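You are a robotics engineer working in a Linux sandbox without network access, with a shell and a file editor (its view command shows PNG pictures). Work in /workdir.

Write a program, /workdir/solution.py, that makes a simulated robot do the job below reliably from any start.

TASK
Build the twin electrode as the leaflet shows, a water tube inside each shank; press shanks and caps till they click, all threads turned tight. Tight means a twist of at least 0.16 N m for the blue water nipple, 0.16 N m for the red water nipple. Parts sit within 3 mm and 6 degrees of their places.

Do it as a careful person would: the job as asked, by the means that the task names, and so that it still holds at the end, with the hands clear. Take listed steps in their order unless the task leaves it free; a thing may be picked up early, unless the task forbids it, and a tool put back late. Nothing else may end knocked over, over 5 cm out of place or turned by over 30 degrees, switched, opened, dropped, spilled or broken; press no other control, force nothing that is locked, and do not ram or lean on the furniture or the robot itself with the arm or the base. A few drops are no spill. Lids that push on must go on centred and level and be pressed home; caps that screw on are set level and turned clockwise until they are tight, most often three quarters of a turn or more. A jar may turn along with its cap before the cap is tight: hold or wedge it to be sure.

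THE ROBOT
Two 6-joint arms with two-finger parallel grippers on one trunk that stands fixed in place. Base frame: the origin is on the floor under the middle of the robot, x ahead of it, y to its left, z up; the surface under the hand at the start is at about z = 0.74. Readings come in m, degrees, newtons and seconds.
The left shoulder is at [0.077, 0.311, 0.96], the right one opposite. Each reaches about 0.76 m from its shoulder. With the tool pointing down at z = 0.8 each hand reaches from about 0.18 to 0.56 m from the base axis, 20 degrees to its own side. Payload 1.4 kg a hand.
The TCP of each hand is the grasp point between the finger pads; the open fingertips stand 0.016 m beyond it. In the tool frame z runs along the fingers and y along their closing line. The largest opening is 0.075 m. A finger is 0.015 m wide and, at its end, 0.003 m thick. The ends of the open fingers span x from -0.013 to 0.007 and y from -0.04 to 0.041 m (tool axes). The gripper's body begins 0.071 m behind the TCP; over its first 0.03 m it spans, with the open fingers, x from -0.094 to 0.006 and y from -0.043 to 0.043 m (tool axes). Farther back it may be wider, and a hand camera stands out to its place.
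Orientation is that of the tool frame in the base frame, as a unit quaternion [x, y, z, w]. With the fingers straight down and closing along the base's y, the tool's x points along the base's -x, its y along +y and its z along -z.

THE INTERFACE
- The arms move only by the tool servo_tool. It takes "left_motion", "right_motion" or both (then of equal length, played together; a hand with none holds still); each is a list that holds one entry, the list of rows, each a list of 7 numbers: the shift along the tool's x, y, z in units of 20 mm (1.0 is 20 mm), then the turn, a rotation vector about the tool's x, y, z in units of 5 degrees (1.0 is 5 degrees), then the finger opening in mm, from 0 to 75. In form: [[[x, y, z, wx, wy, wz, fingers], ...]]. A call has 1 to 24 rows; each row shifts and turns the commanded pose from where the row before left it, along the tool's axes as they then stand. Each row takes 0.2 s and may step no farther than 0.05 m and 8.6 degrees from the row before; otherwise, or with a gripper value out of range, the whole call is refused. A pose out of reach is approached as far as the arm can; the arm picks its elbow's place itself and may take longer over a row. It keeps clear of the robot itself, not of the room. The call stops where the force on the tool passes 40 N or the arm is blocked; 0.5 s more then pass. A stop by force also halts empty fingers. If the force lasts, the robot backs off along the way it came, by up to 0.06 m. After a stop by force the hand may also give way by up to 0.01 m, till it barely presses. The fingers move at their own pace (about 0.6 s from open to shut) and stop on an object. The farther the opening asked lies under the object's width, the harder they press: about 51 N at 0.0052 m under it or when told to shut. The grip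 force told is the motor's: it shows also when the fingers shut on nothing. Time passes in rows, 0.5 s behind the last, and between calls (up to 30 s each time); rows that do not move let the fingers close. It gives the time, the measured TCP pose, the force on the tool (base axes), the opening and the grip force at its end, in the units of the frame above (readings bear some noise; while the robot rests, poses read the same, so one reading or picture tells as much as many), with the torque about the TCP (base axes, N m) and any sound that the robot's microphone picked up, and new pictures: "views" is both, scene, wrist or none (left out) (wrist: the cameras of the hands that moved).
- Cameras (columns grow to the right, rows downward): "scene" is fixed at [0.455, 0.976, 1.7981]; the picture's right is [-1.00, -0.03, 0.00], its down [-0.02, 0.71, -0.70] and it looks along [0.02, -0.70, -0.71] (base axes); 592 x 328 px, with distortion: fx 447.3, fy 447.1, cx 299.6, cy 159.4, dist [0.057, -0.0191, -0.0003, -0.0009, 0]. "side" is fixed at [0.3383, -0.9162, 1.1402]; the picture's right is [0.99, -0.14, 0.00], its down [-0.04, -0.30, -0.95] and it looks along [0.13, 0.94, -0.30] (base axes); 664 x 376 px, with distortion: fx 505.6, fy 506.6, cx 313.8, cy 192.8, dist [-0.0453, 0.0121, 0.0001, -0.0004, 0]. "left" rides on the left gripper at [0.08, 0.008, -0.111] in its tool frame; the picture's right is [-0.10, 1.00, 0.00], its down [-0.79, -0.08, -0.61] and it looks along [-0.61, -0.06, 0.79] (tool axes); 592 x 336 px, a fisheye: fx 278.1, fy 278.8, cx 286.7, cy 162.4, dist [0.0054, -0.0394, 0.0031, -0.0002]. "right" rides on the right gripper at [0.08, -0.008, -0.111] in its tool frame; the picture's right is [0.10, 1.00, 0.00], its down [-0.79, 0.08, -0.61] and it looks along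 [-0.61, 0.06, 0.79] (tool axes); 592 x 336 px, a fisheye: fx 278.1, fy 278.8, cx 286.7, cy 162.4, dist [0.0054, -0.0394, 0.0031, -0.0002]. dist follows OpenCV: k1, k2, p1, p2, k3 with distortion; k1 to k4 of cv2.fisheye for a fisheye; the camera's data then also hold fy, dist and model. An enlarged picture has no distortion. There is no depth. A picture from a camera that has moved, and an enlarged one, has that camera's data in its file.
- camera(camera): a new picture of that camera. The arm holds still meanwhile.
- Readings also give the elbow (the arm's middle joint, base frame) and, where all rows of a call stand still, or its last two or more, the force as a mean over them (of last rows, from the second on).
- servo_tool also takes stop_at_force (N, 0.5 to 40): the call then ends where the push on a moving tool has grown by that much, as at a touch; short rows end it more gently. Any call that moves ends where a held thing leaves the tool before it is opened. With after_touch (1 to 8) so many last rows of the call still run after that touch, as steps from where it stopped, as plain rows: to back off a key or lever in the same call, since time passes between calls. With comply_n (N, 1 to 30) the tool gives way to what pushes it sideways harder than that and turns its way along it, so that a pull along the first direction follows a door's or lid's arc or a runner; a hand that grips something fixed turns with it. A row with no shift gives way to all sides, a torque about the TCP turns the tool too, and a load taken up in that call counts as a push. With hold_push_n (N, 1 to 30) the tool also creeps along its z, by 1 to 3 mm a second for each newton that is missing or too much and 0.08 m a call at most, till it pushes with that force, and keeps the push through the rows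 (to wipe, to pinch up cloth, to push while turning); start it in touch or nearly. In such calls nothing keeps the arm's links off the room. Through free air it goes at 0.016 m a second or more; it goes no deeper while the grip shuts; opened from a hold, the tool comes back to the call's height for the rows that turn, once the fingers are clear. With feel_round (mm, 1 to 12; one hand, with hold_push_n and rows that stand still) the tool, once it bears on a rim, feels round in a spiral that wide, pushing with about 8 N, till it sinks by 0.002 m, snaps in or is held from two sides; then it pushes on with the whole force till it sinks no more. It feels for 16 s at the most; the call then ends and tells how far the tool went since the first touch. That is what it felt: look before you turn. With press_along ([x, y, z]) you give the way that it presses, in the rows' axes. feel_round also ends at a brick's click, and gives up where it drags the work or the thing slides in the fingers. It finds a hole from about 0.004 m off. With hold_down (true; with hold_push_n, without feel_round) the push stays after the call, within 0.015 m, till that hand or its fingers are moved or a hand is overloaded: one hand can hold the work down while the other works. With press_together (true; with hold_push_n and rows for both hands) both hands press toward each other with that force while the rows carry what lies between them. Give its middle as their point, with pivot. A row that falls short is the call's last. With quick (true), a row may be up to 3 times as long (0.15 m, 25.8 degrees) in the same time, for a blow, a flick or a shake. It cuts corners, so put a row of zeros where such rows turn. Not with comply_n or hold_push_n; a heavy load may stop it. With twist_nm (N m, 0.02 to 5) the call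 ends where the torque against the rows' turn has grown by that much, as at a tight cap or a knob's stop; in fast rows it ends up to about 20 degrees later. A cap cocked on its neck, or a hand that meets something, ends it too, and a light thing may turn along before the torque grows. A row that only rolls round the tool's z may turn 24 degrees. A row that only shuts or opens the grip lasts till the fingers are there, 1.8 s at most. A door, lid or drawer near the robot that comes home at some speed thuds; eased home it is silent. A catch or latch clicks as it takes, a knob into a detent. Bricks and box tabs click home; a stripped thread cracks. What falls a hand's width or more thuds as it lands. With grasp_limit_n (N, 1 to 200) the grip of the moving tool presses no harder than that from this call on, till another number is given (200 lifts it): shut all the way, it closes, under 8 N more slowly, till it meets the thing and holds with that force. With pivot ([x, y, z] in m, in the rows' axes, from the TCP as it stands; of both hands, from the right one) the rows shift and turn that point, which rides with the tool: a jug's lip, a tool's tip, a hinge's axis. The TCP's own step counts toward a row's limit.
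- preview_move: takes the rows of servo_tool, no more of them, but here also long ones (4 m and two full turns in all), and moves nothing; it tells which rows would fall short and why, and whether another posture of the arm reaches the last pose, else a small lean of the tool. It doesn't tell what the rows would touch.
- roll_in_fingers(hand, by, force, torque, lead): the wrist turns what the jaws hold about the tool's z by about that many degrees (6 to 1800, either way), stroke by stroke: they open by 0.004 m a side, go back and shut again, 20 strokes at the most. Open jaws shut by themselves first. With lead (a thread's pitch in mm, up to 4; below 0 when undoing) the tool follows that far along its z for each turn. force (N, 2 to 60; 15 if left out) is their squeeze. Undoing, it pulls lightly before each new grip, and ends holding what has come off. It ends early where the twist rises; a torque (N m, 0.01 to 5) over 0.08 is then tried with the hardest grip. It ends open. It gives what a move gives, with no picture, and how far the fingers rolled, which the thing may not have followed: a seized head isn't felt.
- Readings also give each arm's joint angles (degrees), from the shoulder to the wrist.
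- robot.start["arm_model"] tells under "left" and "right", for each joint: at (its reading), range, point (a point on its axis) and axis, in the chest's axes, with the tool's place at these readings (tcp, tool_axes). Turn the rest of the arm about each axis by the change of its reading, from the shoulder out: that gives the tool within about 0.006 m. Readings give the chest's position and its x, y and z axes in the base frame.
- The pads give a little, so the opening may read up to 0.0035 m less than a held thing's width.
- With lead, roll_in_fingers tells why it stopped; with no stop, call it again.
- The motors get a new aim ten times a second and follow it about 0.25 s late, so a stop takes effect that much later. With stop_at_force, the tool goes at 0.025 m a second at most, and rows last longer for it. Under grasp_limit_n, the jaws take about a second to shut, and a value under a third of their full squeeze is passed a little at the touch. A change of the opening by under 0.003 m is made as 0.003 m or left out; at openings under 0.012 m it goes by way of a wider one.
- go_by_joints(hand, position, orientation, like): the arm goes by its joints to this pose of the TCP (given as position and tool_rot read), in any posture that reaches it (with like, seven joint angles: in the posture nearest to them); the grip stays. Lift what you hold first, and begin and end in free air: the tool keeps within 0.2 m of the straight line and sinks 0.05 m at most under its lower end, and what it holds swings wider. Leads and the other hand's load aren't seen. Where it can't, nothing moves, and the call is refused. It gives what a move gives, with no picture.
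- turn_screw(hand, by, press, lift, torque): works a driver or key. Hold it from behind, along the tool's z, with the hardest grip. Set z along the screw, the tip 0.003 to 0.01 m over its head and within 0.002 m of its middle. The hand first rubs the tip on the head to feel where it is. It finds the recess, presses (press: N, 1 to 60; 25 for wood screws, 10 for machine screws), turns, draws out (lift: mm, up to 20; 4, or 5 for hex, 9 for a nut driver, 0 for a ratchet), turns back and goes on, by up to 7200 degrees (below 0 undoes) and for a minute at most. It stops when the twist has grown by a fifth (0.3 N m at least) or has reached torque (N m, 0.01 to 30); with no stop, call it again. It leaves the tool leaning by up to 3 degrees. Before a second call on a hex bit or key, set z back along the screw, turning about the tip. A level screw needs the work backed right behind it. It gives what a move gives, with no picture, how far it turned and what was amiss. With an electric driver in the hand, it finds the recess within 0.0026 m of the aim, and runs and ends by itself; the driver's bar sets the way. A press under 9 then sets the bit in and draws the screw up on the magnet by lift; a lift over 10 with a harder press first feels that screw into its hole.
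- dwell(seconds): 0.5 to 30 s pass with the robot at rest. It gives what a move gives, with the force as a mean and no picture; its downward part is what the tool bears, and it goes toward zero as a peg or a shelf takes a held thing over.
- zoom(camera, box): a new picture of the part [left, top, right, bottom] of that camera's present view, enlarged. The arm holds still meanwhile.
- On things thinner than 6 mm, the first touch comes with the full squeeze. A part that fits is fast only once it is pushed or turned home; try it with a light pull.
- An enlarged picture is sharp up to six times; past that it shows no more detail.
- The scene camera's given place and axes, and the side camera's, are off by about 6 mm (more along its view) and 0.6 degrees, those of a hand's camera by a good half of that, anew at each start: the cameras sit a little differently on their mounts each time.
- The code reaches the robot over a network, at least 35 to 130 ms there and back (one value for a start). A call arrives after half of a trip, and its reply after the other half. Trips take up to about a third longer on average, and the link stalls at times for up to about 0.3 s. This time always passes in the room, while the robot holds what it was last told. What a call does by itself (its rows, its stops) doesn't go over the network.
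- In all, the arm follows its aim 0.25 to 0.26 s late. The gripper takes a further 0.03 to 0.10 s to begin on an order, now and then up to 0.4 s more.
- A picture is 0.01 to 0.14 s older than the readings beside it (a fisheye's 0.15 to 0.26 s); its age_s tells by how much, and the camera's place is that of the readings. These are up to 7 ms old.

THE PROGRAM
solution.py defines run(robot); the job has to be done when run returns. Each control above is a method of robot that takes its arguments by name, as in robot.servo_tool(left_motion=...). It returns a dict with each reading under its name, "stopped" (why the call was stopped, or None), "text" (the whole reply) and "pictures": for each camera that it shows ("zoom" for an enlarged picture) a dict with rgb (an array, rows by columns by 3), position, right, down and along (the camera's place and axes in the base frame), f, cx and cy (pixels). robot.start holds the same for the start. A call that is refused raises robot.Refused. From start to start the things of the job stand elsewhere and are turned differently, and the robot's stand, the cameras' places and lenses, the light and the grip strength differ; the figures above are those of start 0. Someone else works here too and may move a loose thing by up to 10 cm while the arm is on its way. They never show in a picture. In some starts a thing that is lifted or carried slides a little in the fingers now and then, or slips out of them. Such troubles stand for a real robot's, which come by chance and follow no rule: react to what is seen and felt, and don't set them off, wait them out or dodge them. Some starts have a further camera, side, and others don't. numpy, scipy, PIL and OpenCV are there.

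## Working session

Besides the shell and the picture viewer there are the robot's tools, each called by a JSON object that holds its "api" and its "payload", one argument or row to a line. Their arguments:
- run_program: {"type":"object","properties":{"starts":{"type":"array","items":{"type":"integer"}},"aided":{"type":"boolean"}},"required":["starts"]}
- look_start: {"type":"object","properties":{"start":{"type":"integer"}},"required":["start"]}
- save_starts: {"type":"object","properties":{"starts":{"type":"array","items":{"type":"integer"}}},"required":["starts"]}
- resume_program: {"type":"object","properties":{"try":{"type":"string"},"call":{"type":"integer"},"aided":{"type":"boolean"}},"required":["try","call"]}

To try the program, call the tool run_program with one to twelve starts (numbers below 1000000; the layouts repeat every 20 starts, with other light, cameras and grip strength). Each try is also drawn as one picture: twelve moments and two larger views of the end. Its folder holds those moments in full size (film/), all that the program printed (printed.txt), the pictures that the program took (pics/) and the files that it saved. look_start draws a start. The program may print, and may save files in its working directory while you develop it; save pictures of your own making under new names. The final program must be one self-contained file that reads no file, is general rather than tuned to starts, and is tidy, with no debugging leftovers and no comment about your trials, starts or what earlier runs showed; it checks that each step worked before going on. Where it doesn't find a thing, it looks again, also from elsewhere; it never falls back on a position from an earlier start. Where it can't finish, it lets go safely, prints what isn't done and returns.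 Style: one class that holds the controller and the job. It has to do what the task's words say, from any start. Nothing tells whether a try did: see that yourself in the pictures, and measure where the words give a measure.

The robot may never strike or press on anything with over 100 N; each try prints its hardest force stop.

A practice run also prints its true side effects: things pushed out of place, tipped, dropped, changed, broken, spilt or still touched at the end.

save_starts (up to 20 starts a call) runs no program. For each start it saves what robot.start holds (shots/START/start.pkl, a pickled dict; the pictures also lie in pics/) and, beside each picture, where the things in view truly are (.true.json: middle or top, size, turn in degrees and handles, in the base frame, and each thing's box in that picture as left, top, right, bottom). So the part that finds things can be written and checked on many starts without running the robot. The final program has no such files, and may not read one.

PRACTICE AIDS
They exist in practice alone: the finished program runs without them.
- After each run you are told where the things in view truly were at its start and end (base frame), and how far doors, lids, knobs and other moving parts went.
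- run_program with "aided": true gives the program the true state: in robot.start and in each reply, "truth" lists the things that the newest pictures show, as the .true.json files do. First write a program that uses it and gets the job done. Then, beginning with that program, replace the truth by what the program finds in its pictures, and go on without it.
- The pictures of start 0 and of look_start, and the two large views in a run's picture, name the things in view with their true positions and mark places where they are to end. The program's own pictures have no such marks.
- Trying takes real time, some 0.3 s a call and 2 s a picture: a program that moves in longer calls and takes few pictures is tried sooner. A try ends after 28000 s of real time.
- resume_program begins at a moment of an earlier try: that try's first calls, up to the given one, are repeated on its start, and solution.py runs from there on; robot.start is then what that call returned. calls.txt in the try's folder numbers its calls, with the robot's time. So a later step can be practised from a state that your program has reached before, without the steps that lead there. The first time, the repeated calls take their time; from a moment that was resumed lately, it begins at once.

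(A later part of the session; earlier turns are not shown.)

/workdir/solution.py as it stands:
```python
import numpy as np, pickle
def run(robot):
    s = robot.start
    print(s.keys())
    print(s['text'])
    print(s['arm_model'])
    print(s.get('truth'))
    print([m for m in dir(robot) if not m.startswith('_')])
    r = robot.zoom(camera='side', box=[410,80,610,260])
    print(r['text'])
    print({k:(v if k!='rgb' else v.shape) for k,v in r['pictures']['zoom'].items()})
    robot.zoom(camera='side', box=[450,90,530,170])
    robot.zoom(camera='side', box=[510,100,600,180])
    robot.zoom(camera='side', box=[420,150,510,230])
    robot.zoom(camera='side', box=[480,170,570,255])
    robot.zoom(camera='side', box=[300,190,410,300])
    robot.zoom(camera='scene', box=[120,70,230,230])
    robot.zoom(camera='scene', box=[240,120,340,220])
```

View /workdir/dev/sheet_scene0.png

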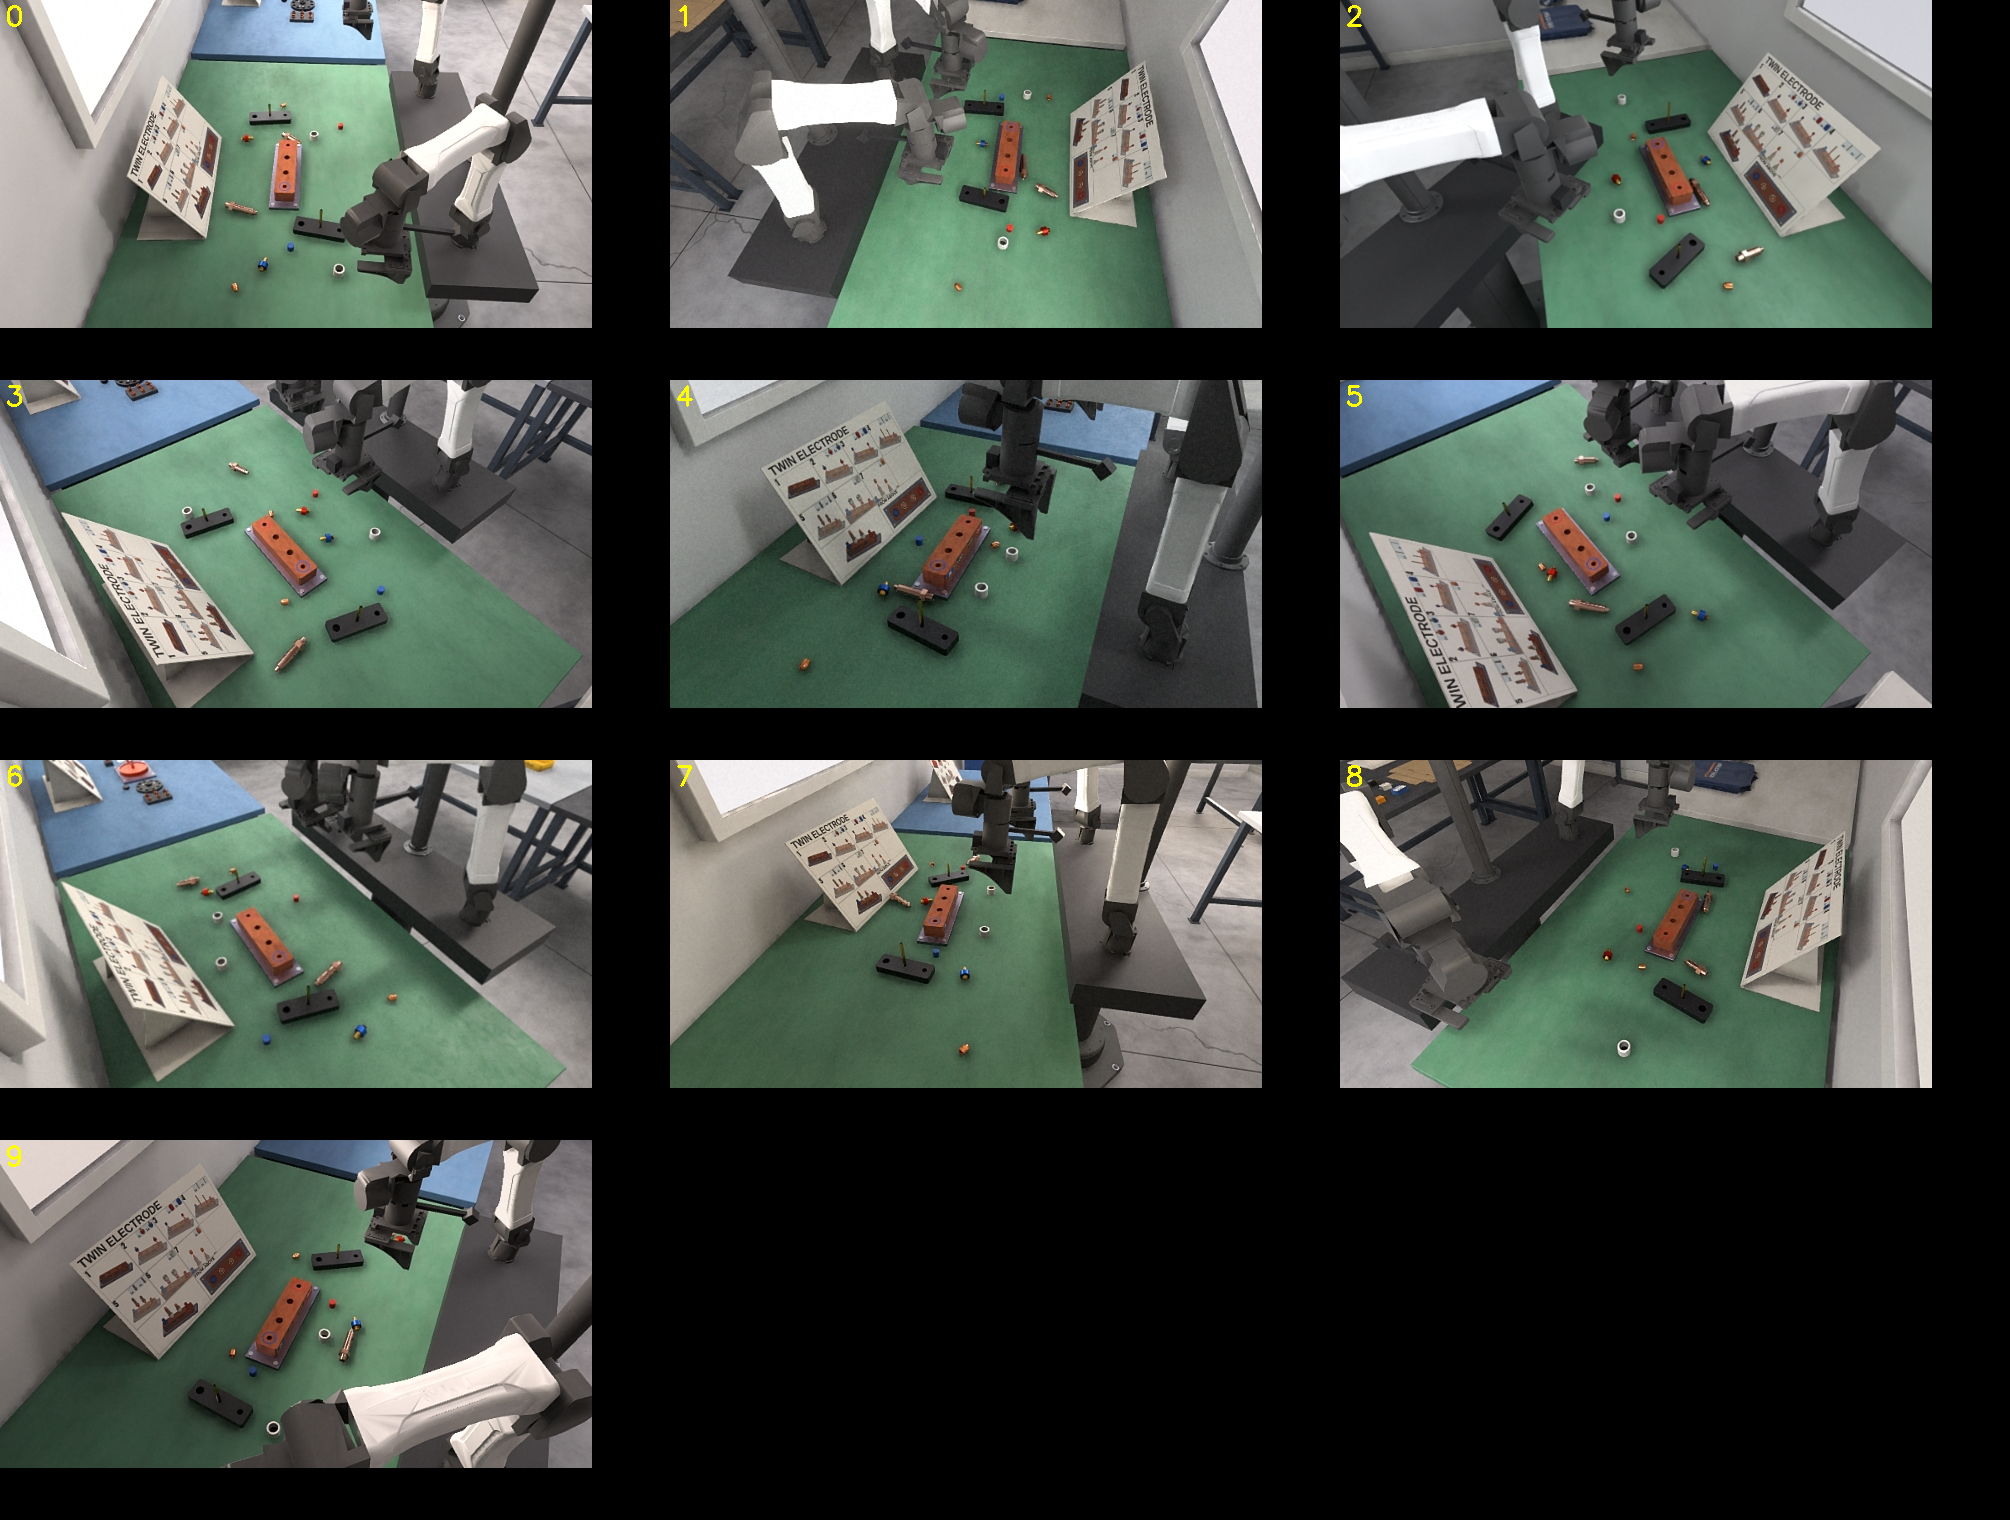

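View /workdir/dev/sheet_scene1.png

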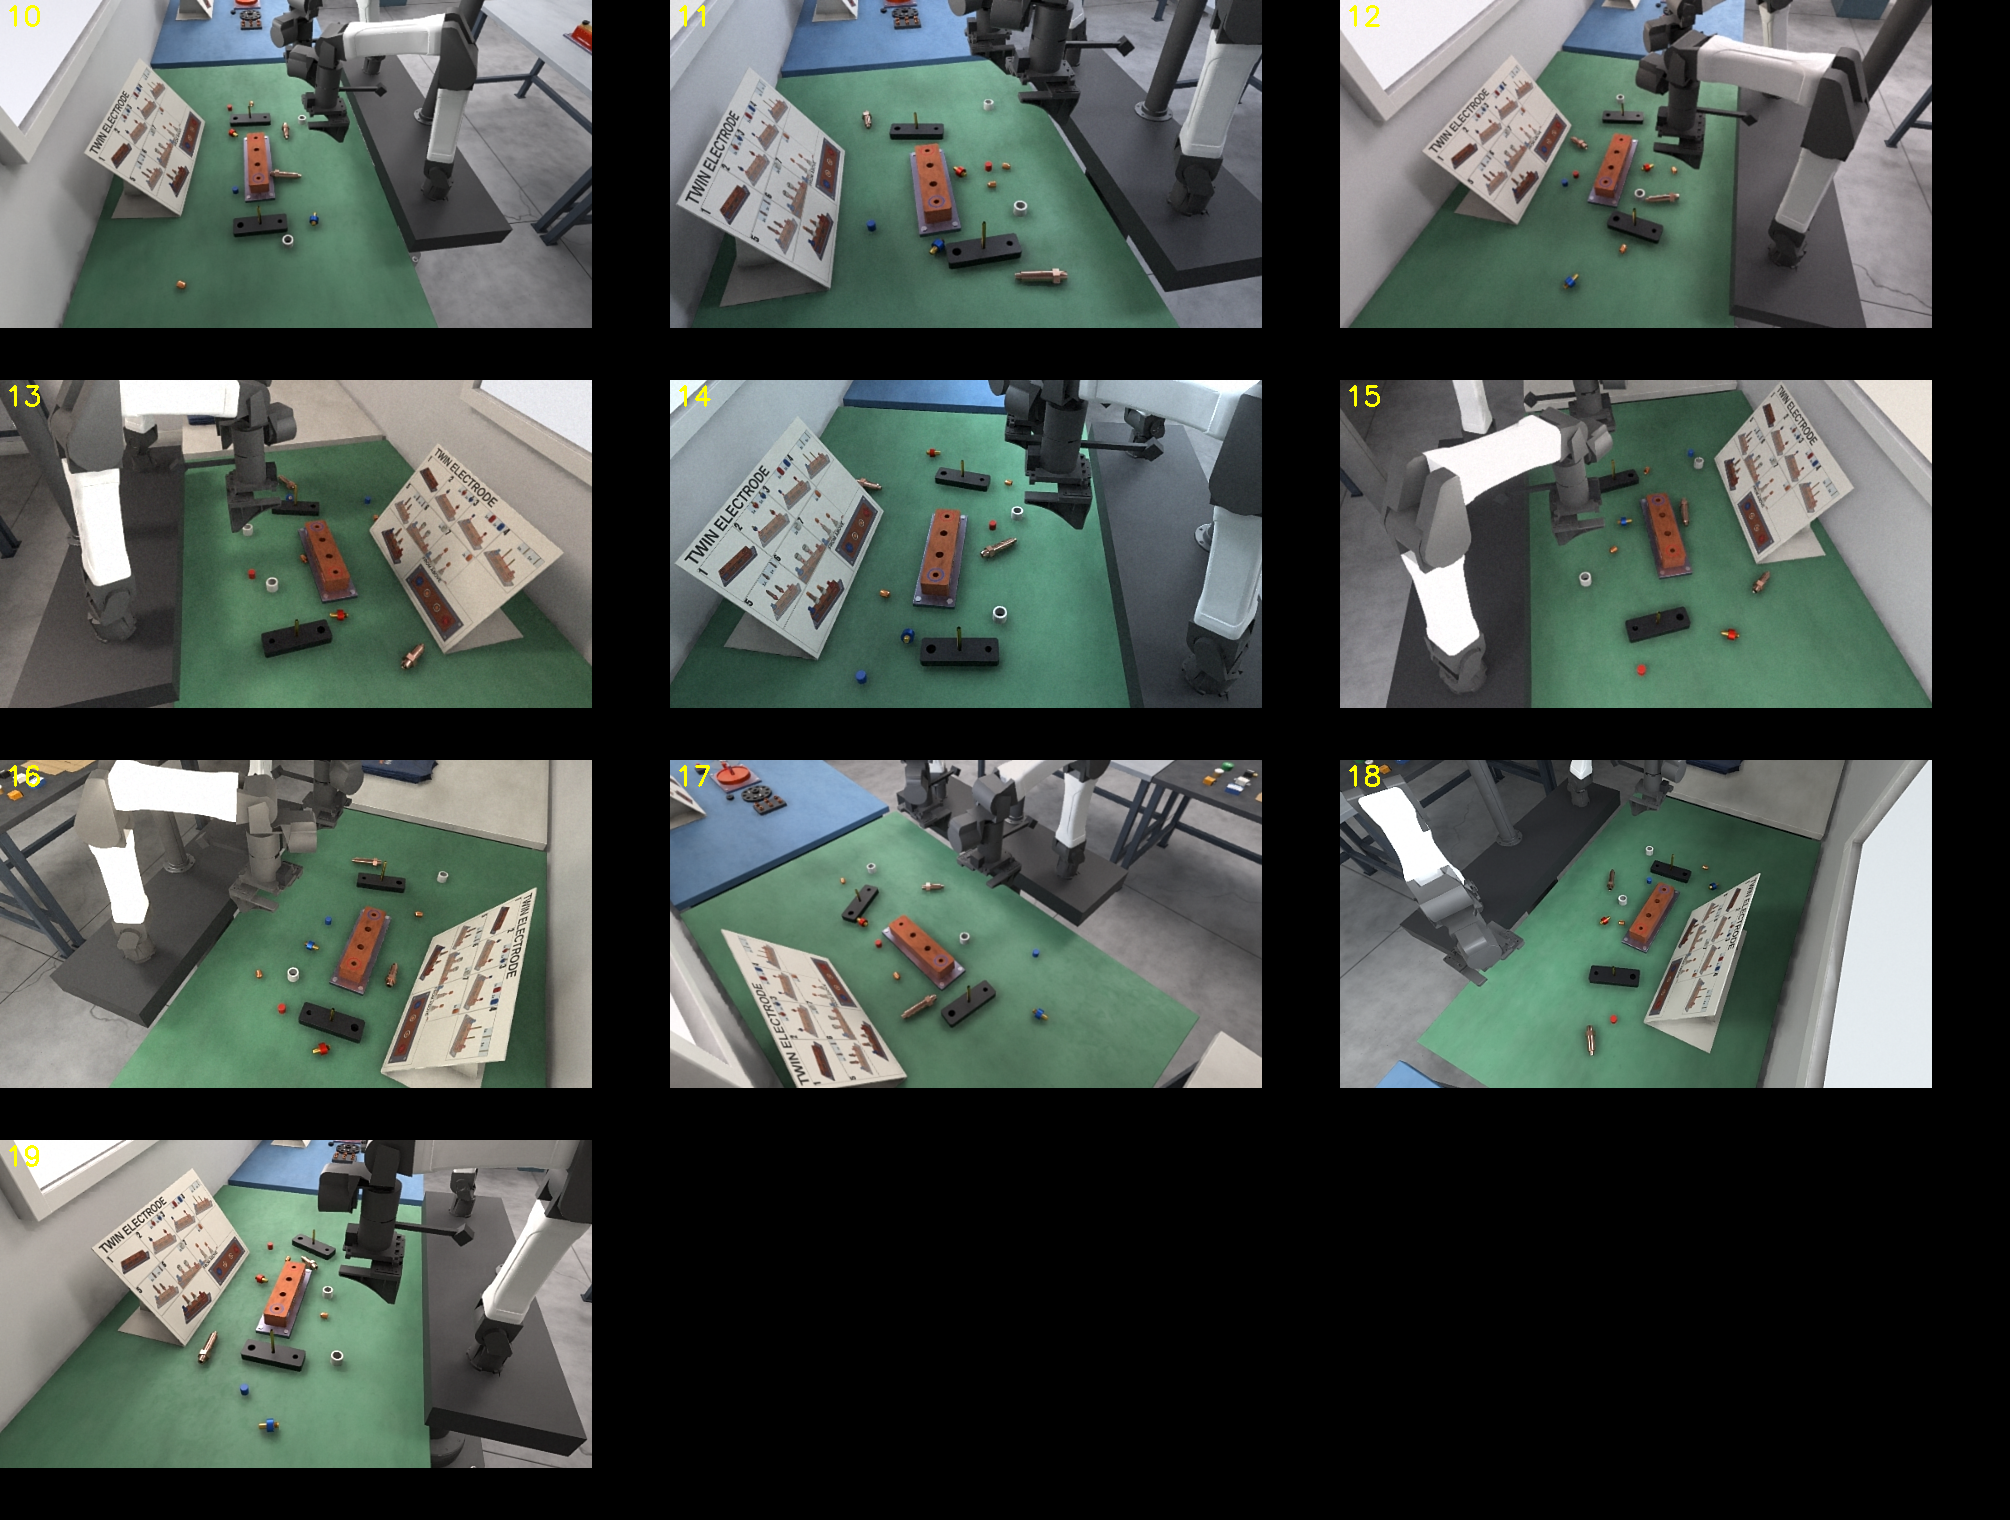

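View /workdir/dev/sheet_side0.png

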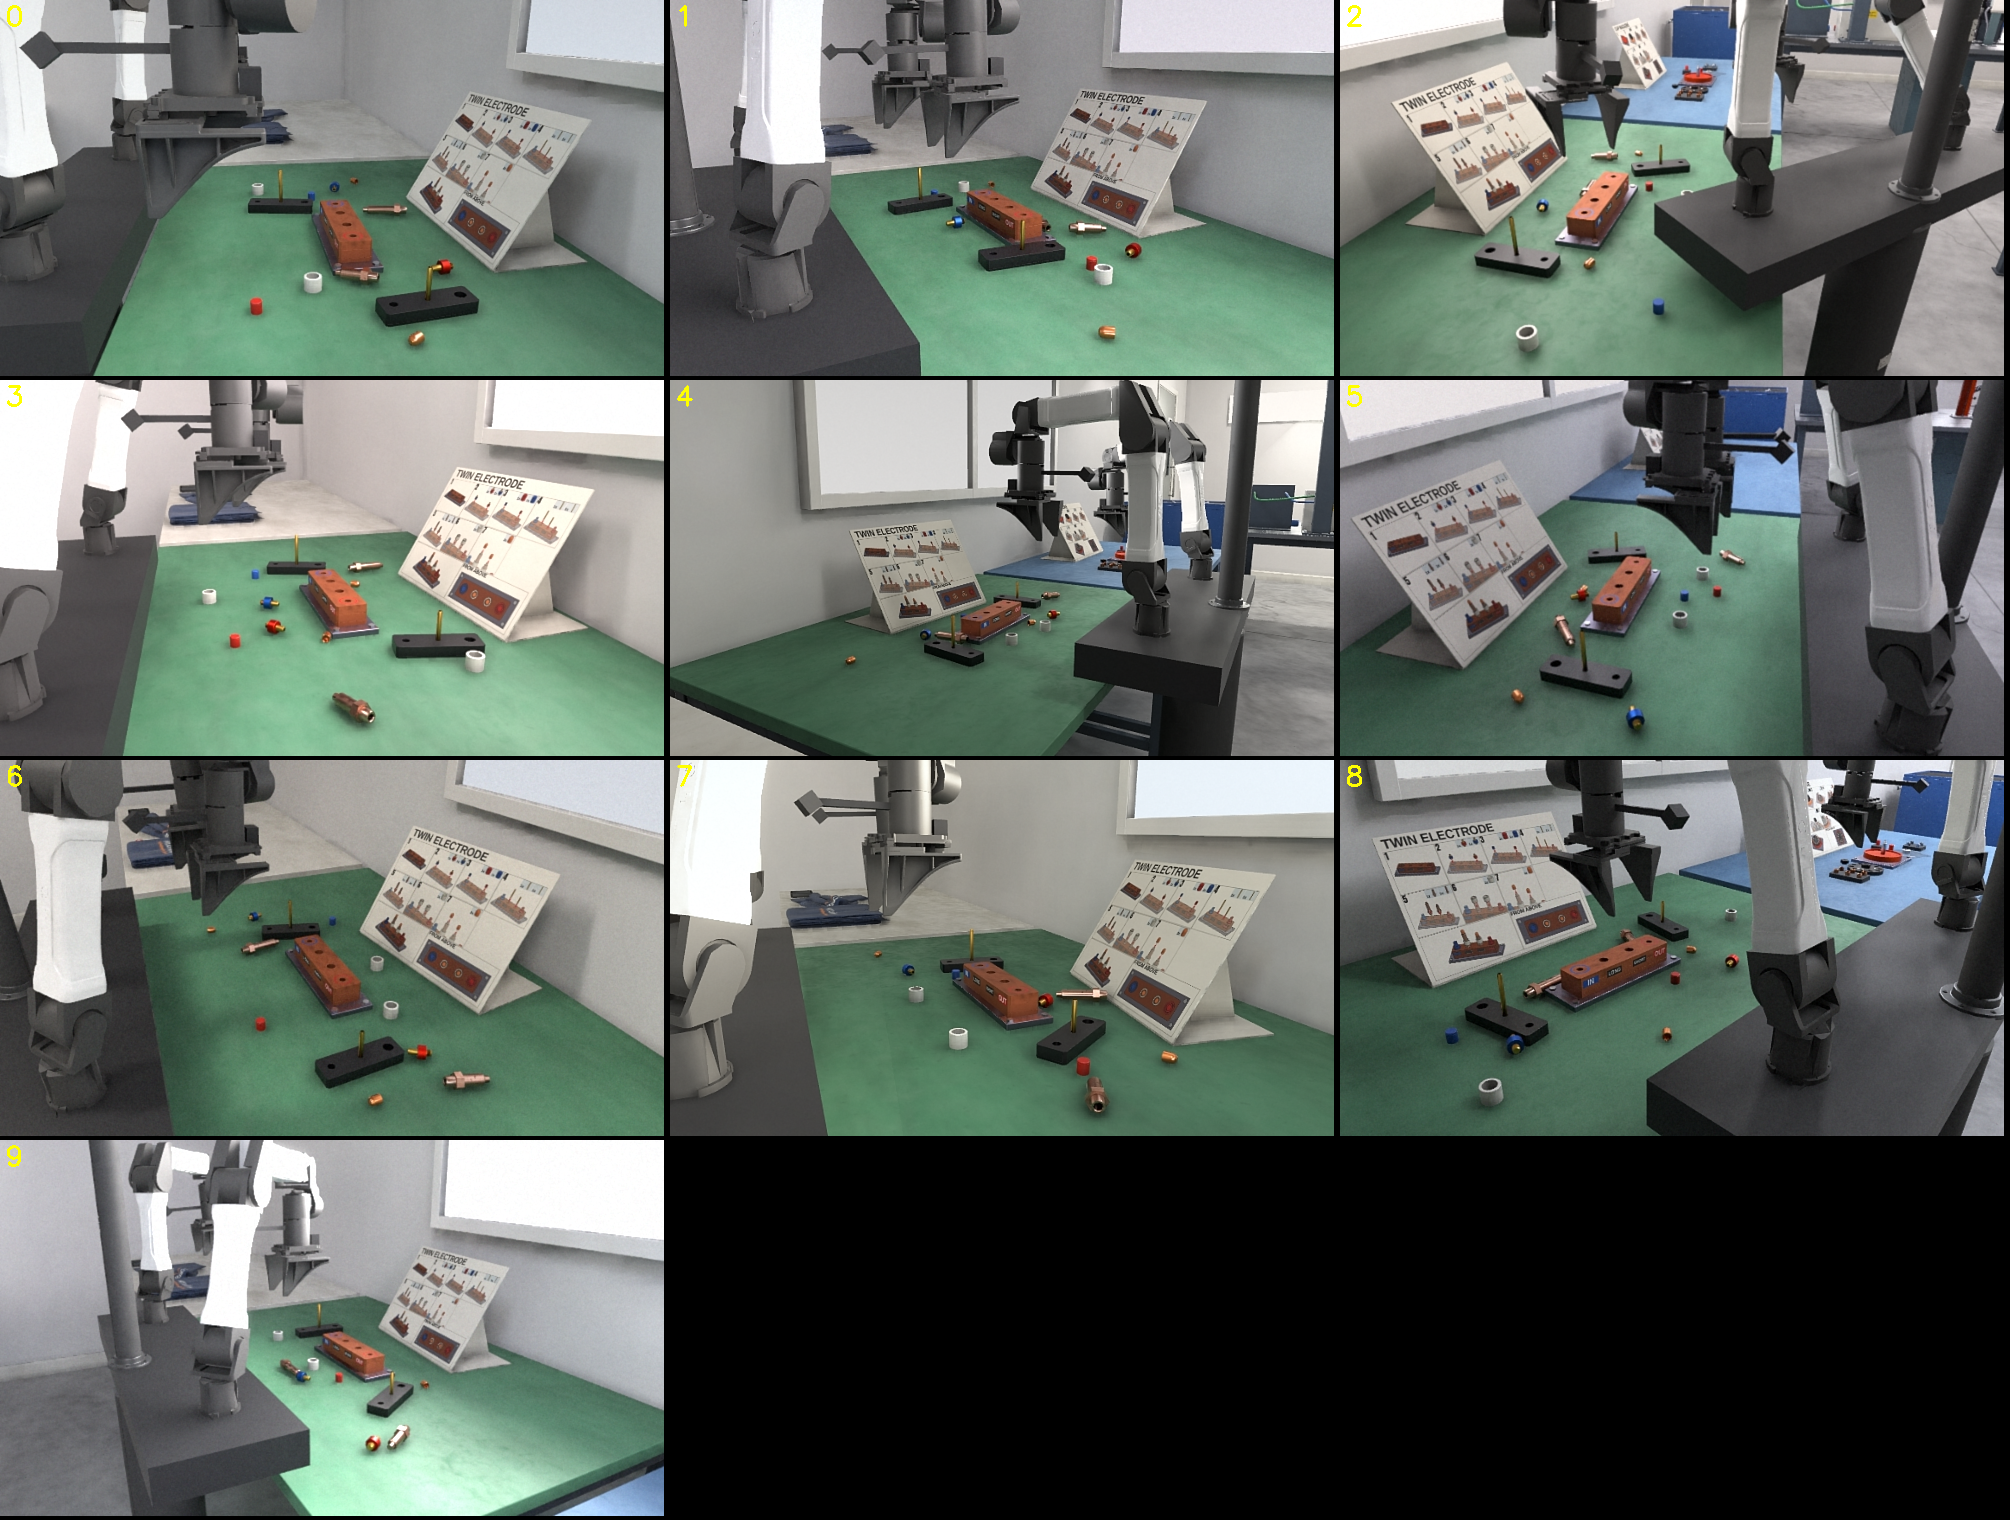

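```bash
cd /workdir; cat > dev/kin0.py <<'EOF'
import pickle, numpy as np
from scipy.spatial.transform import Rotation as Rot
np.set_printoptions(precision=4,suppress=True,linewidth=160)
for s in [0,1,2,7]:
    st=pickle.load(open(f'shots/{s}/start.pkl','rb'))
    for h in ['left','right']:
        m=st['arm_model'][h]
        at=np.radians(m['at']); P=np.array(m['point']); A=np.array(m['axis']); 
        # bring to zero config (J6=90)
        q=np.zeros(7); q[5]=np.pi/2
        R=np.eye(3); t=np.zeros(3); PP=[];AA=[]
        for i in range(7):
            PP.append(R@P[i]+t); AA.append(R@A[i])
            if i==2: continue
            a=A[i]/np.linalg.norm(A[i]); Ri=Rot.from_rotvec(a*(q[i]-at[i])).as_matrix()
            t=t+R@(P[i]-Ri@P[i]); R=R@Ri
        if s in(0,2):
            print(s,h); print(np.hstack([PP,AA])); print(R@m['tcp']+t); print(R@np.array(m['tool_axes']).T)
        print(s,h,st[h+'_position'],st[h+'_joint angles'],st['chest position'], np.array(m['tcp'])+st['chest position']-st[h+'_position'])
        p=st['pictures'][h]; Rt=Rot.from_quat(st[h+'_tool_rot']).as_matrix()
        print('  cam',Rt.T@(p['position']-np.array(st[h+'_position'])),Rt.T@p['along'],Rt.T@p['right'],p['f'],p['fy'],p['cx'],p['cy'],p['dist'],p['rgb'].shape, st[h+'_tool_rot'])
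EOF
python3 dev/kin0.py
```

```text
0 left
[[ 0.06    0.3    -0.0409  0.      0.     -1.    ]
 [ 0.08    0.2999  0.     -0.      1.      0.    ]
 [ 0.08    0.2999  0.      0.      0.      0.    ]
 [ 0.08    0.3     0.264  -0.      1.     -0.    ]
 [ 0.02    0.3     0.509  -0.      1.      0.    ]
 [-0.0196  0.3     0.583  -1.     -0.     -0.    ]
 [ 0.02    0.3     0.6183  0.0001  0.     -1.    ]]
[0.064  0.3    0.7493]
[[ 1.     -0.0001 -0.0001]
 [ 0.0001  1.     -0.    ]
 [ 0.0001  0.      1.    ]]
0 left [0.2622, 0.4664, 0.9981] [-33.6, 5.1, 0.0, 95.2, 79.2, 90.8, -33.5] [0.0001, 0.0001, 0.9599] [0.0002 0.     0.    ]
  cam [ 0.0805  0.0083 -0.112 ] [-0.6103 -0.0575  0.7901] [-0.0948  0.9955 -0.0008] 278.1 278.8 286.7 162.4 [ 0.0054 -0.0394  0.0031 -0.0002] (336, 592, 3) [-0.001, 1.0, 0.008, 0.0]
0 right
[[ 0.06   -0.3    -0.0409  0.      0.      1.    ]
 [ 0.08   -0.3     0.     -0.      1.      0.    ]
 [ 0.08   -0.3     0.      0.      0.      0.    ]
 [ 0.08   -0.3     0.264  -0.      1.      0.    ]
 [ 0.0201 -0.3     0.5092 -0.      1.     -0.    ]
 [-0.0194 -0.3     0.5831  1.      0.     -0.    ]
 [ 0.0201 -0.3     0.6184  0.      0.      1.    ]]
[ 0.0641 -0.3     0.7494]
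[[ 1.     -0.0001  0.    ]
 [ 0.      1.      0.    ]
 [-0.     -0.      1.    ]]
0 right [0.2616, -0.4604, 1.007] [-32.7, 4.3, 0.0, 94.0, 81.1, 90.8, -32.6] [0.0001, 0.0001, 0.9599] [ 0.0001 -0.     -0.0002]
  cam [ 0.079  -0.0085 -0.1129] [-0.6102  0.0619  0.7899] [ 0.1007  0.995  -0.0001] 278.1 278.8 286.7 162.4 [ 0.0054 -0.0394  0.0031 -0.0002] (336, 592, 3) [0.001, 1.0, -0.009, 0.0]
1 left [0.2962, 0.1531, 0.9756] [27.6, 9.7, 0.0, 95.0, 75.3, 89.8, 27.5] [0.0002, 0.0, 0.9599] [ 0.0002 -0.0001  0.    ]
  cam [ 0.0815  0.0081 -0.1121] [-0.6103 -0.0587  0.79  ] [-0.0974  0.9953 -0.0014] 278.1 278.8 286.7 162.4 [ 0.0054 -0.0394  0.0031 -0.0002] (336, 592, 3) [0.001, 1.0, -0.002, -0.002]
1 right [0.298, -0.1505, 0.9752] [27.8, 10.4, 0.0, 94.3, 75.5, 89.7, 27.9] [0.0002, 0.0, 0.9599] [ 0.0001 -0.0001  0.    ]
  cam [ 0.0791 -0.007  -0.1131] [-0.6099  0.0597  0.7902] [0.0977 0.9952 0.0002] 278.1 278.8 286.7 162.4 [ 0.0054 -0.0394  0.0031 -0.0002] (336, 592, 3) [0.001, 1.0, 0.001, -0.003]
2 left
[[ 0.06    0.3    -0.0409  0.      0.     -1.    ]
 [ 0.08    0.3    -0.     -0.      1.      0.    ]
 [ 0.08    0.3    -0.      0.      0.      0.    ]
 [ 0.08    0.3     0.264  -0.      1.      0.    ]
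 [ 0.02    0.3     0.509  -0.      1.      0.    ]
 [-0.0196  0.3     0.583  -1.     -0.0001 -0.0001]
 [ 0.02    0.3     0.6183  0.     -0.0001 -1.    ]]
[0.064  0.3    0.7493]
[[ 1.      0.     -0.    ]
 [-0.      1.      0.0001]
 [ 0.0001 -0.      1.    ]]
2 left [0.1573, 0.5389, 0.9962] [-58.9, 0.9, 0.0, 100.1, 78.6, 90.9, -58.7] [0.0, 0.0, 0.96] [-0.0002 -0.0001  0.    ]
  cam [ 0.0799  0.0083 -0.1115] [-0.6082 -0.0605  0.7915] [-0.0974  0.9953  0.0013] 278.1 278.8 286.7 162.4 [ 0.0054 -0.0394  0.0031 -0.0002] (336, 592, 3) [-0.002, 1.0, 0.007, -0.005]
2 right
[[ 0.06   -0.3    -0.0409  0.      0.      1.    ]
 [ 0.08   -0.3     0.     -0.      1.      0.    ]
 [ 0.08   -0.3     0.      0.      0.      0.    ]
 [ 0.08   -0.3     0.264  -0.      1.     -0.    ]
 [ 0.02   -0.3     0.509  -0.      1.      0.    ]
 [-0.0196 -0.3     0.583   1.      0.0001  0.    ]
 [ 0.0199 -0.3     0.6183 -0.0001  0.0001  1.    ]]
[ 0.0639 -0.3     0.7493]
[[ 1.     -0.0001 -0.0001]
 [ 0.0001  1.      0.0001]
 [ 0.0001 -0.0001  1.    ]]
2 right [0.2684, 0.0477, 0.9736] [54.1, 38.2, 0.0, 54.9, 87.2, 90.2, 53.8] [0.0, 0.0, 0.96] [ 0.0001  0.0001 -0.    ]
  cam [ 0.0802 -0.0093 -0.1125] [-0.6082  0.0603  0.7916] [ 0.0973  0.9952 -0.0011] 278.1 278.8 286.7 162.4 [ 0.0054 -0.0394  0.0031 -0.0002] (336, 592, 3) [-0.003, 1.0, -0.004, 0.0]
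7 left [0.3169, 0.2346, 0.975] [12.2, 8.0, 0.0, 97.2, 75.1, 89.8, 12.2] [0.0002, -0.0, 0.96] [ 0.0002 -0.0002  0.    ]
  cam [ 0.0813  0.0072 -0.1119] [-0.6098 -0.0598  0.7903] [-0.096   0.9954  0.0012] 278.1 278.8 286.7 162.4 [ 0.0054 -0.0394  0.0031 -0.0002] (336, 592, 3) [0.0, 1.0, -0.001, -0.003]
7 right [0.2647, -0.0715, 0.9757] [42.6, 13.8, 0.0, 89.9, 75.6, 90.0, 42.5] [0.0002, -0.0, 0.96] [ 0.0003 -0.0001  0.    ]
  cam [ 0.0804 -0.006  -0.1136] [-0.6094  0.0596  0.7906] [0.098  0.9952 0.0006] 278.1 278.8 286.7 162.4 [ 0.0054 -0.0394  0.0031 -0.0002] (336, 592, 3) [-0.001, 1.0, 0.003, 0.004]
```

```bash
cd /workdir; cat > dev/common.py <<'EOF'
import pickle, json, glob, numpy as np, cv2
from scipy.spatial.transform import Rotation as Rot
np.set_printoptions(precision=4,suppress=True,linewidth=170)
def start(s): return pickle.load(open(f'/workdir/shots/{s}/start.pkl','rb'))
def truth(s):
    th={}
    for f in glob.glob(f'/workdir/shots/{s}/pics/*.true.json'):
        for t in json.load(open(f))['things']: th[(t['name'],tuple(t['centre']))]=t
    return [th[k] for k in sorted(th)]
def load(path):
    p=json.load(open(path+'.json')); p={k:(np.array(v) if isinstance(v,list) else v) for k,v in p.items()}
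    p['rgb']=cv2.imread(path+'.png')[:,:,::-1].copy(); return p
def axes(p): return np.array([p['right'],p['down'],p['along']],float).T
def proj_cam(p,X):
    X=np.asarray(X,float); f=p['f']; fy=p.get('fy',f); d=p.get('dist')
    if p.get('model')=='fisheye':
        r=np.hypot(X[...,0],X[...,1]); t=np.arctan2(r,X[...,2]); t2=t*t
        td=t*(1+t2*(d[0]+t2*(d[1]+t2*(d[2]+t2*d[3])))); s=td/np.maximum(r,1e-12); x=X[...,0]*s; y=X[...,1]*s
    else:
        x=X[...,0]/X[...,2]; y=X[...,1]/X[...,2]
        if d is not None:
            r2=x*x+y*y; k=1+r2*(d[0]+r2*(d[1]+r2*d[4]))
            x,y=x*k+2*d[2]*x*y+d[3]*(r2+2*x*x), y*k+d[2]*(r2+2*y*y)+2*d[3]*x*y
    return np.stack([f*x+p['cx'],fy*y+p['cy']],-1)
def proj(p,X): return proj_cam(p,(np.asarray(X)-p['position'])@axes(p))
def ortho(p,z,x0=-0.1,x1=0.9,y0=-0.6,y1=0.8,res=0.001):
    xs=np.arange(x1,x0,-res); ys=np.arange(y1,y0,-res)
    X,Y=np.meshgrid(xs,ys,indexing='ij'); uv=proj(p,np.stack([X,Y,X*0+z],-1)).astype(np.float32)
    return cv2.remap(p['rgb'],uv[...,0],uv[...,1],cv2.INTER_LINEAR),X,Y
EOF
cat > dev/holder0.py <<'EOF'
from common import *
H={}
ims=[]
for s in range(20):
    p=start(s)['pictures']['scene']
    im,X,Y=ortho(p,0.77,res=0.002)
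    f=im.astype(float); r,g,b=f[...,0],f[...,1],f[...,2]
    m=((r>1.45*g)&(g>0.95*b)&(r>70)).astype(np.uint8)
    m=cv2.morphologyEx(m,cv2.MORPH_CLOSE,np.ones((5,5)));m=cv2.morphologyEx(m,cv2.MORPH_OPEN,np.ones((13,13)))
    n,l,st,c=cv2.connectedComponentsWithStats(m); k=1+np.argmax(st[1:,4])
    P=np.stack([X[l==k],Y[l==k]],1); c=P.mean(0); w,v=np.linalg.eigh(np.cov(P.T)); d=v[:,1]*np.sign(v[1,1])
    print(s,c,round(np.degrees(np.arctan2(d[1],d[0]))),np.sqrt(12*w), [round(np.linalg.norm(c+d*k*0.048-np.array([0.06,y])),3) for k,y in((1.5,.3),(.5,.3),(-.5,.3),(-1.5,.3),(1.5,-.3),(.5,-.3),(-.5,-.3),(-1.5,-.3))])
    H[s]=(c,d)
pickle.dump(H,open('dev/holders.pkl','wb'))
EOF
python3 dev/holder0.py | sed 's/np.float64//g'
```

```text
0 [0.5321 0.0012] 90 [0.0605 0.2621] [(0.523), (0.546), (0.572), (0.601), (0.601), (0.573), (0.548), (0.525)]
1 [0.5055 0.0932] 91 [0.0649 0.2541] [(0.464), (0.481), (0.502), (0.526), (0.643), (0.61), (0.579), (0.55)]
2 [0.3797 0.4414] 134 [0.0653 0.248 ] [(0.331), (0.342), (0.359), (0.381), (0.837), (0.817), (0.799), (0.783)]
3 [0.5234 0.1568] 89 [0.0725 0.2353] [(0.47), (0.479), (0.492), (0.51), (0.704), (0.668), (0.634), (0.601)]
4 [0.5318 0.0882] 90 [0.0718 0.252 ] [(0.492), (0.508), (0.528), (0.551), (0.659), (0.626), (0.596), (0.568)]
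5 [ 0.5268 -0.1098] 90 [0.0675 0.2387] [(0.577), (0.606), (0.637), (0.67), (0.536), (0.514), (0.495), (0.481)]
6 [ 0.5123 -0.0126] 88 [0.0683 0.2564] [(0.514), (0.537), (0.563), (0.592), (0.579), (0.55), (0.523), (0.499)]
7 [0.5301 0.0729] 91 [0.0705 0.2689] [(0.493), (0.512), (0.533), (0.559), (0.646), (0.615), (0.586), (0.56)]
8 [0.5294 0.1471] 92 [0.0658 0.278 ] [(0.474), (0.486), (0.502), (0.522), (0.699), (0.665), (0.632), (0.603)]
9 [0.5289 0.0446] 90 [0.0695 0.2493] [(0.504), (0.523), (0.546), (0.572), (0.628), (0.597), (0.568), (0.542)]
10 [0.5362 0.0301] 91 [0.0603 0.2432] [(0.515), (0.536), (0.56), (0.587), (0.623), (0.593), (0.566), (0.542)]
11 [0.5254 0.0962] 92 [0.0628 0.0851] [(0.481), (0.498), (0.519), (0.543), (0.658), (0.626), (0.597), (0.569)]
12 [0.5215 0.0283] 91 [0.0659 0.2476] [(0.502), (0.524), (0.548), (0.576), (0.61), (0.58), (0.553), (0.528)]
13 [ 0.5205 -0.1033] 88 [0.068  0.2849] [(0.57), (0.597), (0.628), (0.66), (0.536), (0.512), (0.491), (0.475)]
14 [ 0.5325 -0.0736] 95 [0.0593 0.0714] [(0.556), (0.586), (0.619), (0.653), (0.554), (0.533), (0.516), (0.503)]
15 [0.5288 0.0328] 88 [0.0649 0.2667] [(0.51), (0.529), (0.551), (0.577), (0.621), (0.59), (0.561), (0.535)]
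16 [ 0.5325 -0.0051] 91 [0.064 0.272] [(0.526), (0.55), (0.576), (0.605), (0.598), (0.57), (0.545), (0.523)]
17 [0.5185 0.146 ] 86 [0.0765 0.2474] [(0.47), (0.478), (0.49), (0.507), (0.695), (0.658), (0.622), (0.588)]
18 [0.5159 0.0126] 92 [0.068  0.2469] [(0.502), (0.526), (0.553), (0.582), (0.595), (0.566), (0.54), (0.517)]
19 [0.5259 0.0778] 90 [0.0655 0.2593] [(0.49), (0.506), (0.527), (0.55), (0.648), (0.615), (0.585), (0.557)]
```

```bash
cd /workdir; cat > dev/base_exp.py <<'EOF'
import numpy as np, pickle, time, cv2
from scipy.spatial.transform import Rotation as Rot
np.set_printoptions(precision=4,suppress=True,linewidth=170)
def rv(v): return Rot.from_rotvec(v).as_matrix()
def tool(head,tilt,roll=0):
    """heading of the lean (deg), tilt outward (camera down), roll about tool z"""
    D=np.diag([-1.,1,-1])
    return rv([0,0,np.radians(head)])@rv([0,-np.radians(tilt),0])@D@rv([0,0,np.radians(roll)])
class X:
    def __init__(s,robot):
        s.r=robot; s.last=robot.start; s.log=[]; s.cmd={}; s.grip={'left':75,'right':75}
        for h in s.grip: s.cmd[h]=s.pose(h)
    def pose(s,h): return np.array(s.last[h+'_position']),Rot.from_quat(s.last[h+'_tool_rot']).as_matrix()
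    def call(s,name,**k):
        t=time.time(); r=getattr(s.r,name)(**k)
        if 'left_position' in r: s.last=r
        s.log.append((name,k,{a:b for a,b in r.items() if a!='pictures'},{c:{a:b for a,b in p.items() if a!='rgb'} for c,p in r.get('pictures',{}).items()},time.time()-t))
        return r
    def rows(s,a,b,g,step=0.03,ang=7,n=1):
        d=b[0]-a[0]; w=Rot.from_matrix(a[1].T@b[1]).as_rotvec()
        n=max(n,int(np.ceil(max(np.linalg.norm(d)/step,np.degrees(np.linalg.norm(w))/ang))))
        return [[*((a[1]@rv(w*i/n)).T@d/n/0.02),*(np.degrees(w)/n/5),g] for i in range(n)]
    def move(s,h,p,R,g=None,base='cmd',step=0.03,n=1,**k):
        if g is not None: s.grip[h]=g
        a=s.cmd[h] if base=='cmd' else s.pose(h)
        rows=s.rows(a,(np.array(p,float),R),s.grip[h],step=step,n=n)
        for i in range(0,len(rows),24):
            r=s.call('servo_tool',**{h+'_motion':[[[float(x) for x in row] for row in rows[i:i+24]]]},**{'views':'none',**k})
        s.cmd[h]=(np.array(p,float),R); s.rep(h); return r
    def rep(s,h):
        p,R=s.pose(h); c=s.cmd[h]
        print('t%.1f'%s.last['time'],h,'at',p,'err mm',np.round((p-c[0])*1e3,1),'deg',np.round(np.degrees(Rot.from_matrix(R@c[1].T).as_rotvec()),1),'F',s.last[h+'_ft_force'],'M',s.last[h+'_moment'],'w',s.last[h+'_width'],'q',s.last[h+'_joint angles'],s.last['stopped'] or '')
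    def save(s): pickle.dump(s.log,open('log.pkl','wb'))
EOF
cat dev/base_exp.py > solution.py; cat >> solution.py <<'EOF'
def run(robot):
    x=X(robot); t0=time.time()
    h='left'
    r=x.move(h,[0.40,0.2,0.93],tool(-20,20)); print(r['text'])
    for i in range(2): x.move(h,[0.40,0.2,0.93],tool(-20,20))
    print('small steps')
    for i in range(1,7): x.move(h,[0.40+0.001*i,0.2,0.93],tool(-20,20))
    for i in range(1,7): x.move(h,[0.406-0.001*i,0.2,0.93],tool(-20,20))
    for i in range(1,7): x.move(h,[0.40,0.2+0.001*i,0.93],tool(-20,20))
    for i in range(1,7): x.move(h,[0.40,0.206-0.001*i,0.93],tool(-20,20))
    for i in range(1,7): x.move(h,[0.40,0.2,0.93+0.001*i],tool(-20,20))
    for i in range(1,7): x.move(h,[0.40,0.2,0.936-0.001*i],tool(-20,20))
    print('wall',time.time()-t0)
    for p,R in [([0.46,0.08,0.88],tool(-28,15)),([0.5,0.05,0.87],tool(-28,35)),([0.5,0.05,0.85],tool(-28,55))]:
        x.move(h,p,R); x.call('dwell',seconds=1); x.rep(h)
        r=x.call('camera',camera=h); print(r['text'])
        x.call('zoom',camera=h,box=[140,40,436,208])
    print('wall',time.time()-t0)
    x.call('zoom',camera='side',box=[200,60,480,300])
    x.save()
    print([(l[0],round(l[-1],2)) for l in x.log])
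EOF
```

```text
(no output)
```

{"api": "run_program", "payload": {
  "starts": [0],
  "aided": true
}}

```text
start 0: the program ran to its end; ended at 42 s after 52 calls; force stops 0; side effects: none; picture: runs/003_start0/film.png
truly, at the start (base frame, m): long water tube middle [0.417, 0.211, 0.791], turned -100.0 degrees; spatter sleeve middle [0.367, 0.345, 0.752], turned -39.0 degrees; short water tube middle [0.601, -0.274, 0.779], turned -83.0 degrees; spatter sleeve middle [0.44, -0.18, 0.752], turned -46.0 degrees; long shank middle [0.651, 0.148, 0.752], turned 164.0 degrees; welding cap middle [0.633, 0.402, 0.748], turned 121.0 degrees; blue water nipple middle [0.567, 0.334, 0.753], turned -104.0 degrees; blue dust cap middle [0.498, 0.275, 0.75], turned -81.0 degrees; short shank middle [0.517, -0.164, 0.752], turned 148.0 degrees; welding cap middle [0.556, -0.353, 0.748], turned -149.0 degrees; red water nipple middle [0.669, -0.158, 0.753], turned -173.0 degrees; red dust cap middle [0.346, -0.24, 0.75], turned -51.0 degrees; long shank block middle [0.417, 0.211, 0.75], turned -100.0 degrees
truly, at the end (base frame, m): long water tube middle [0.417, 0.211, 0.791], turned -100.0 degrees; spatter sleeve middle [0.367, 0.345, 0.752], turned -39.0 degrees; short water tube middle [0.601, -0.274, 0.779], turned -83.0 degrees; spatter sleeve middle [0.44, -0.18, 0.752], turned -46.0 degrees; long shank middle [0.651, 0.148, 0.752], turned 164.0 degrees; welding cap middle [0.633, 0.402, 0.748], turned 121.0 degrees; blue water nipple middle [0.567, 0.334, 0.753], turned -104.0 degrees; blue dust cap middle [0.498, 0.275, 0.75], turned -81.0 degrees; short shank middle [0.517, -0.164, 0.752], turned 148.0 degrees; welding cap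 middle [0.556, -0.353, 0.748], turned -149.0 degrees; red water nipple middle [0.669, -0.158, 0.753], turned -173.0 degrees; red dust cap middle [0.346, -0.24, 0.75], turned -51.0 degrees; long shank block middle [0.417, 0.211, 0.75], turned -100.0 degrees; leaflet middle [0.844, 0.047, 0.873], turned -87.0 degrees; short shank block middle [0.601, -0.274, 0.75], turned -83.0 degrees
1] deg [-0.2  0.2 -0. ] F [0.7, -0.4, 0.7] M [-0.02, 0.01, -0.01] w 0.075 q [16.2, 10.2, 0.0, 104.4, 45.5, 88.5, -3.6] 
t33.0 left at [0.4003 0.1998 0.9304] err mm [ 0.3 -0.2  0.4] deg [-0.2  0.2 -0. ] F [1.3, 0.6, -0.2] M [-0.01, 0.01, -0.01] w 0.075 q [16.2, 10.2, 0.0, 104.6, 45.3, 88.5, -3.6] 
wall 22.127211809158325
t34.5 left at [0.4601 0.0816 0.8806] err mm [0.1 1.6 0.6] deg [ 0.1  0.1 -0. ] F [-7.3, 4.4, -1.8] M [-0.03, -0.07, 0.0] w 0.075 q [28.6, 39.4, 0.0, 73.5, 52.3, 90.1, 0.6] 
t36.1 left at [0.4596 0.0803 0.8809] err mm [-0.4  0.3  0.9] deg [-0.  -0.  -0.1] F [-2.1, 1.7, -0.6] M [-0.01, 0.01, -0.05] w 0.075 q [28.8, 39.3, 0.0, 73.5, 52.2, 90.1, 0.6] 
taken
t37.5 left at [0.5004 0.0504 0.868 ] err mm [ 0.4  0.4 -2. ] deg [0.2 0.2 0. ] F [5.0, -2.6, -0.2] M [0.01, 0.06, -0.04] w 0.075 q [29.8, 34.4, 0.0, 89.6, 21.3, 91.1, 1.4] 
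t39.1 left at [0.5005 0.0506 0.8675] err mm [ 0.5  0.6 -2.5] deg [ 0.2  0.4 -0. ] F [2.2, -0.8, -0.7] M [-0.02, 0.02, -0.04] w 0.075 q [29.7, 34.5, 0.0, 89.6, 21.3, 91.0, 1.4] 
taken
t40.5 left at [0.5001 0.0504 0.8469] err mm [ 0.1  0.4 -3.1] deg [0.1 0.8 0.1] F [2.8, -1.2, 0.1] M [0.01, 0.06, -0.02] w 0.075 q [30.0, 29.1, 0.0, 116.4, -19.8, 91.6, 1.5] 
t42.1 left at [0.5    0.0504 0.8467] err mm [ 0.   0.4 -3.3] deg [0.1 0.8 0.1] F [0.5, -1.8, -0.4] M [-0.05, 0.01, -0.01] w 0.075 q [30.0, 29.1, 0.0, 116.4, -19.8, 91.6, 1.5] 
taken
wall 37.95873713493347
[('servo_tool', 1.29), ('servo_tool', 0.37), ('servo_tool', 0.38), ('servo_tool', 0.42), ('servo_tool', 1.03), ('servo_tool', 0.43), ('servo_tool', 0.39), ('servo_tool', 0.38), ('servo_tool', 0.37), ('servo_tool', 0.4), ('servo_tool', 0.46), ('servo_tool', 0.97), ('servo_tool', 0.39), ('servo_tool', 0.41), ('servo_tool', 0.37), ('servo_tool', 0.39), ('servo_tool', 0.39), ('servo_tool', 0.38), ('servo_tool', 0.92), ('servo_tool', 0.39), ('servo_tool', 0.4), ('servo_tool', 0.39), ('servo_tool', 0.4), ('servo_tool', 0.38), ('servo_tool', 0.38), ('servo_tool', 2.94), ('servo_tool', 0.41), ('servo_tool', 0.4), ('servo_tool', 0.47), ('servo_tool', 0.4), ('servo_tool', 0.37), ('servo_tool', 0.44), ('servo_tool', 1.59), ('servo_tool', 0.4), ('servo_tool', 0.41), ('servo_tool', 0.48), ('servo_tool', 0.45), ('servo_tool', 0.44), ('servo_tool', 0.38), ('servo_tool', 1.84), ('dwell', 0.64), ('camera', 2.6), ('zoom', 1.83), ('servo_tool', 0.56), ('dwell', 0.65), ('camera', 2.46), ('zoom', 1.45), ('servo_tool', 0.55), ('dwell', 0.61), ('camera', 1.37), ('zoom', 1.26), ('zoom', 1.05)]
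```

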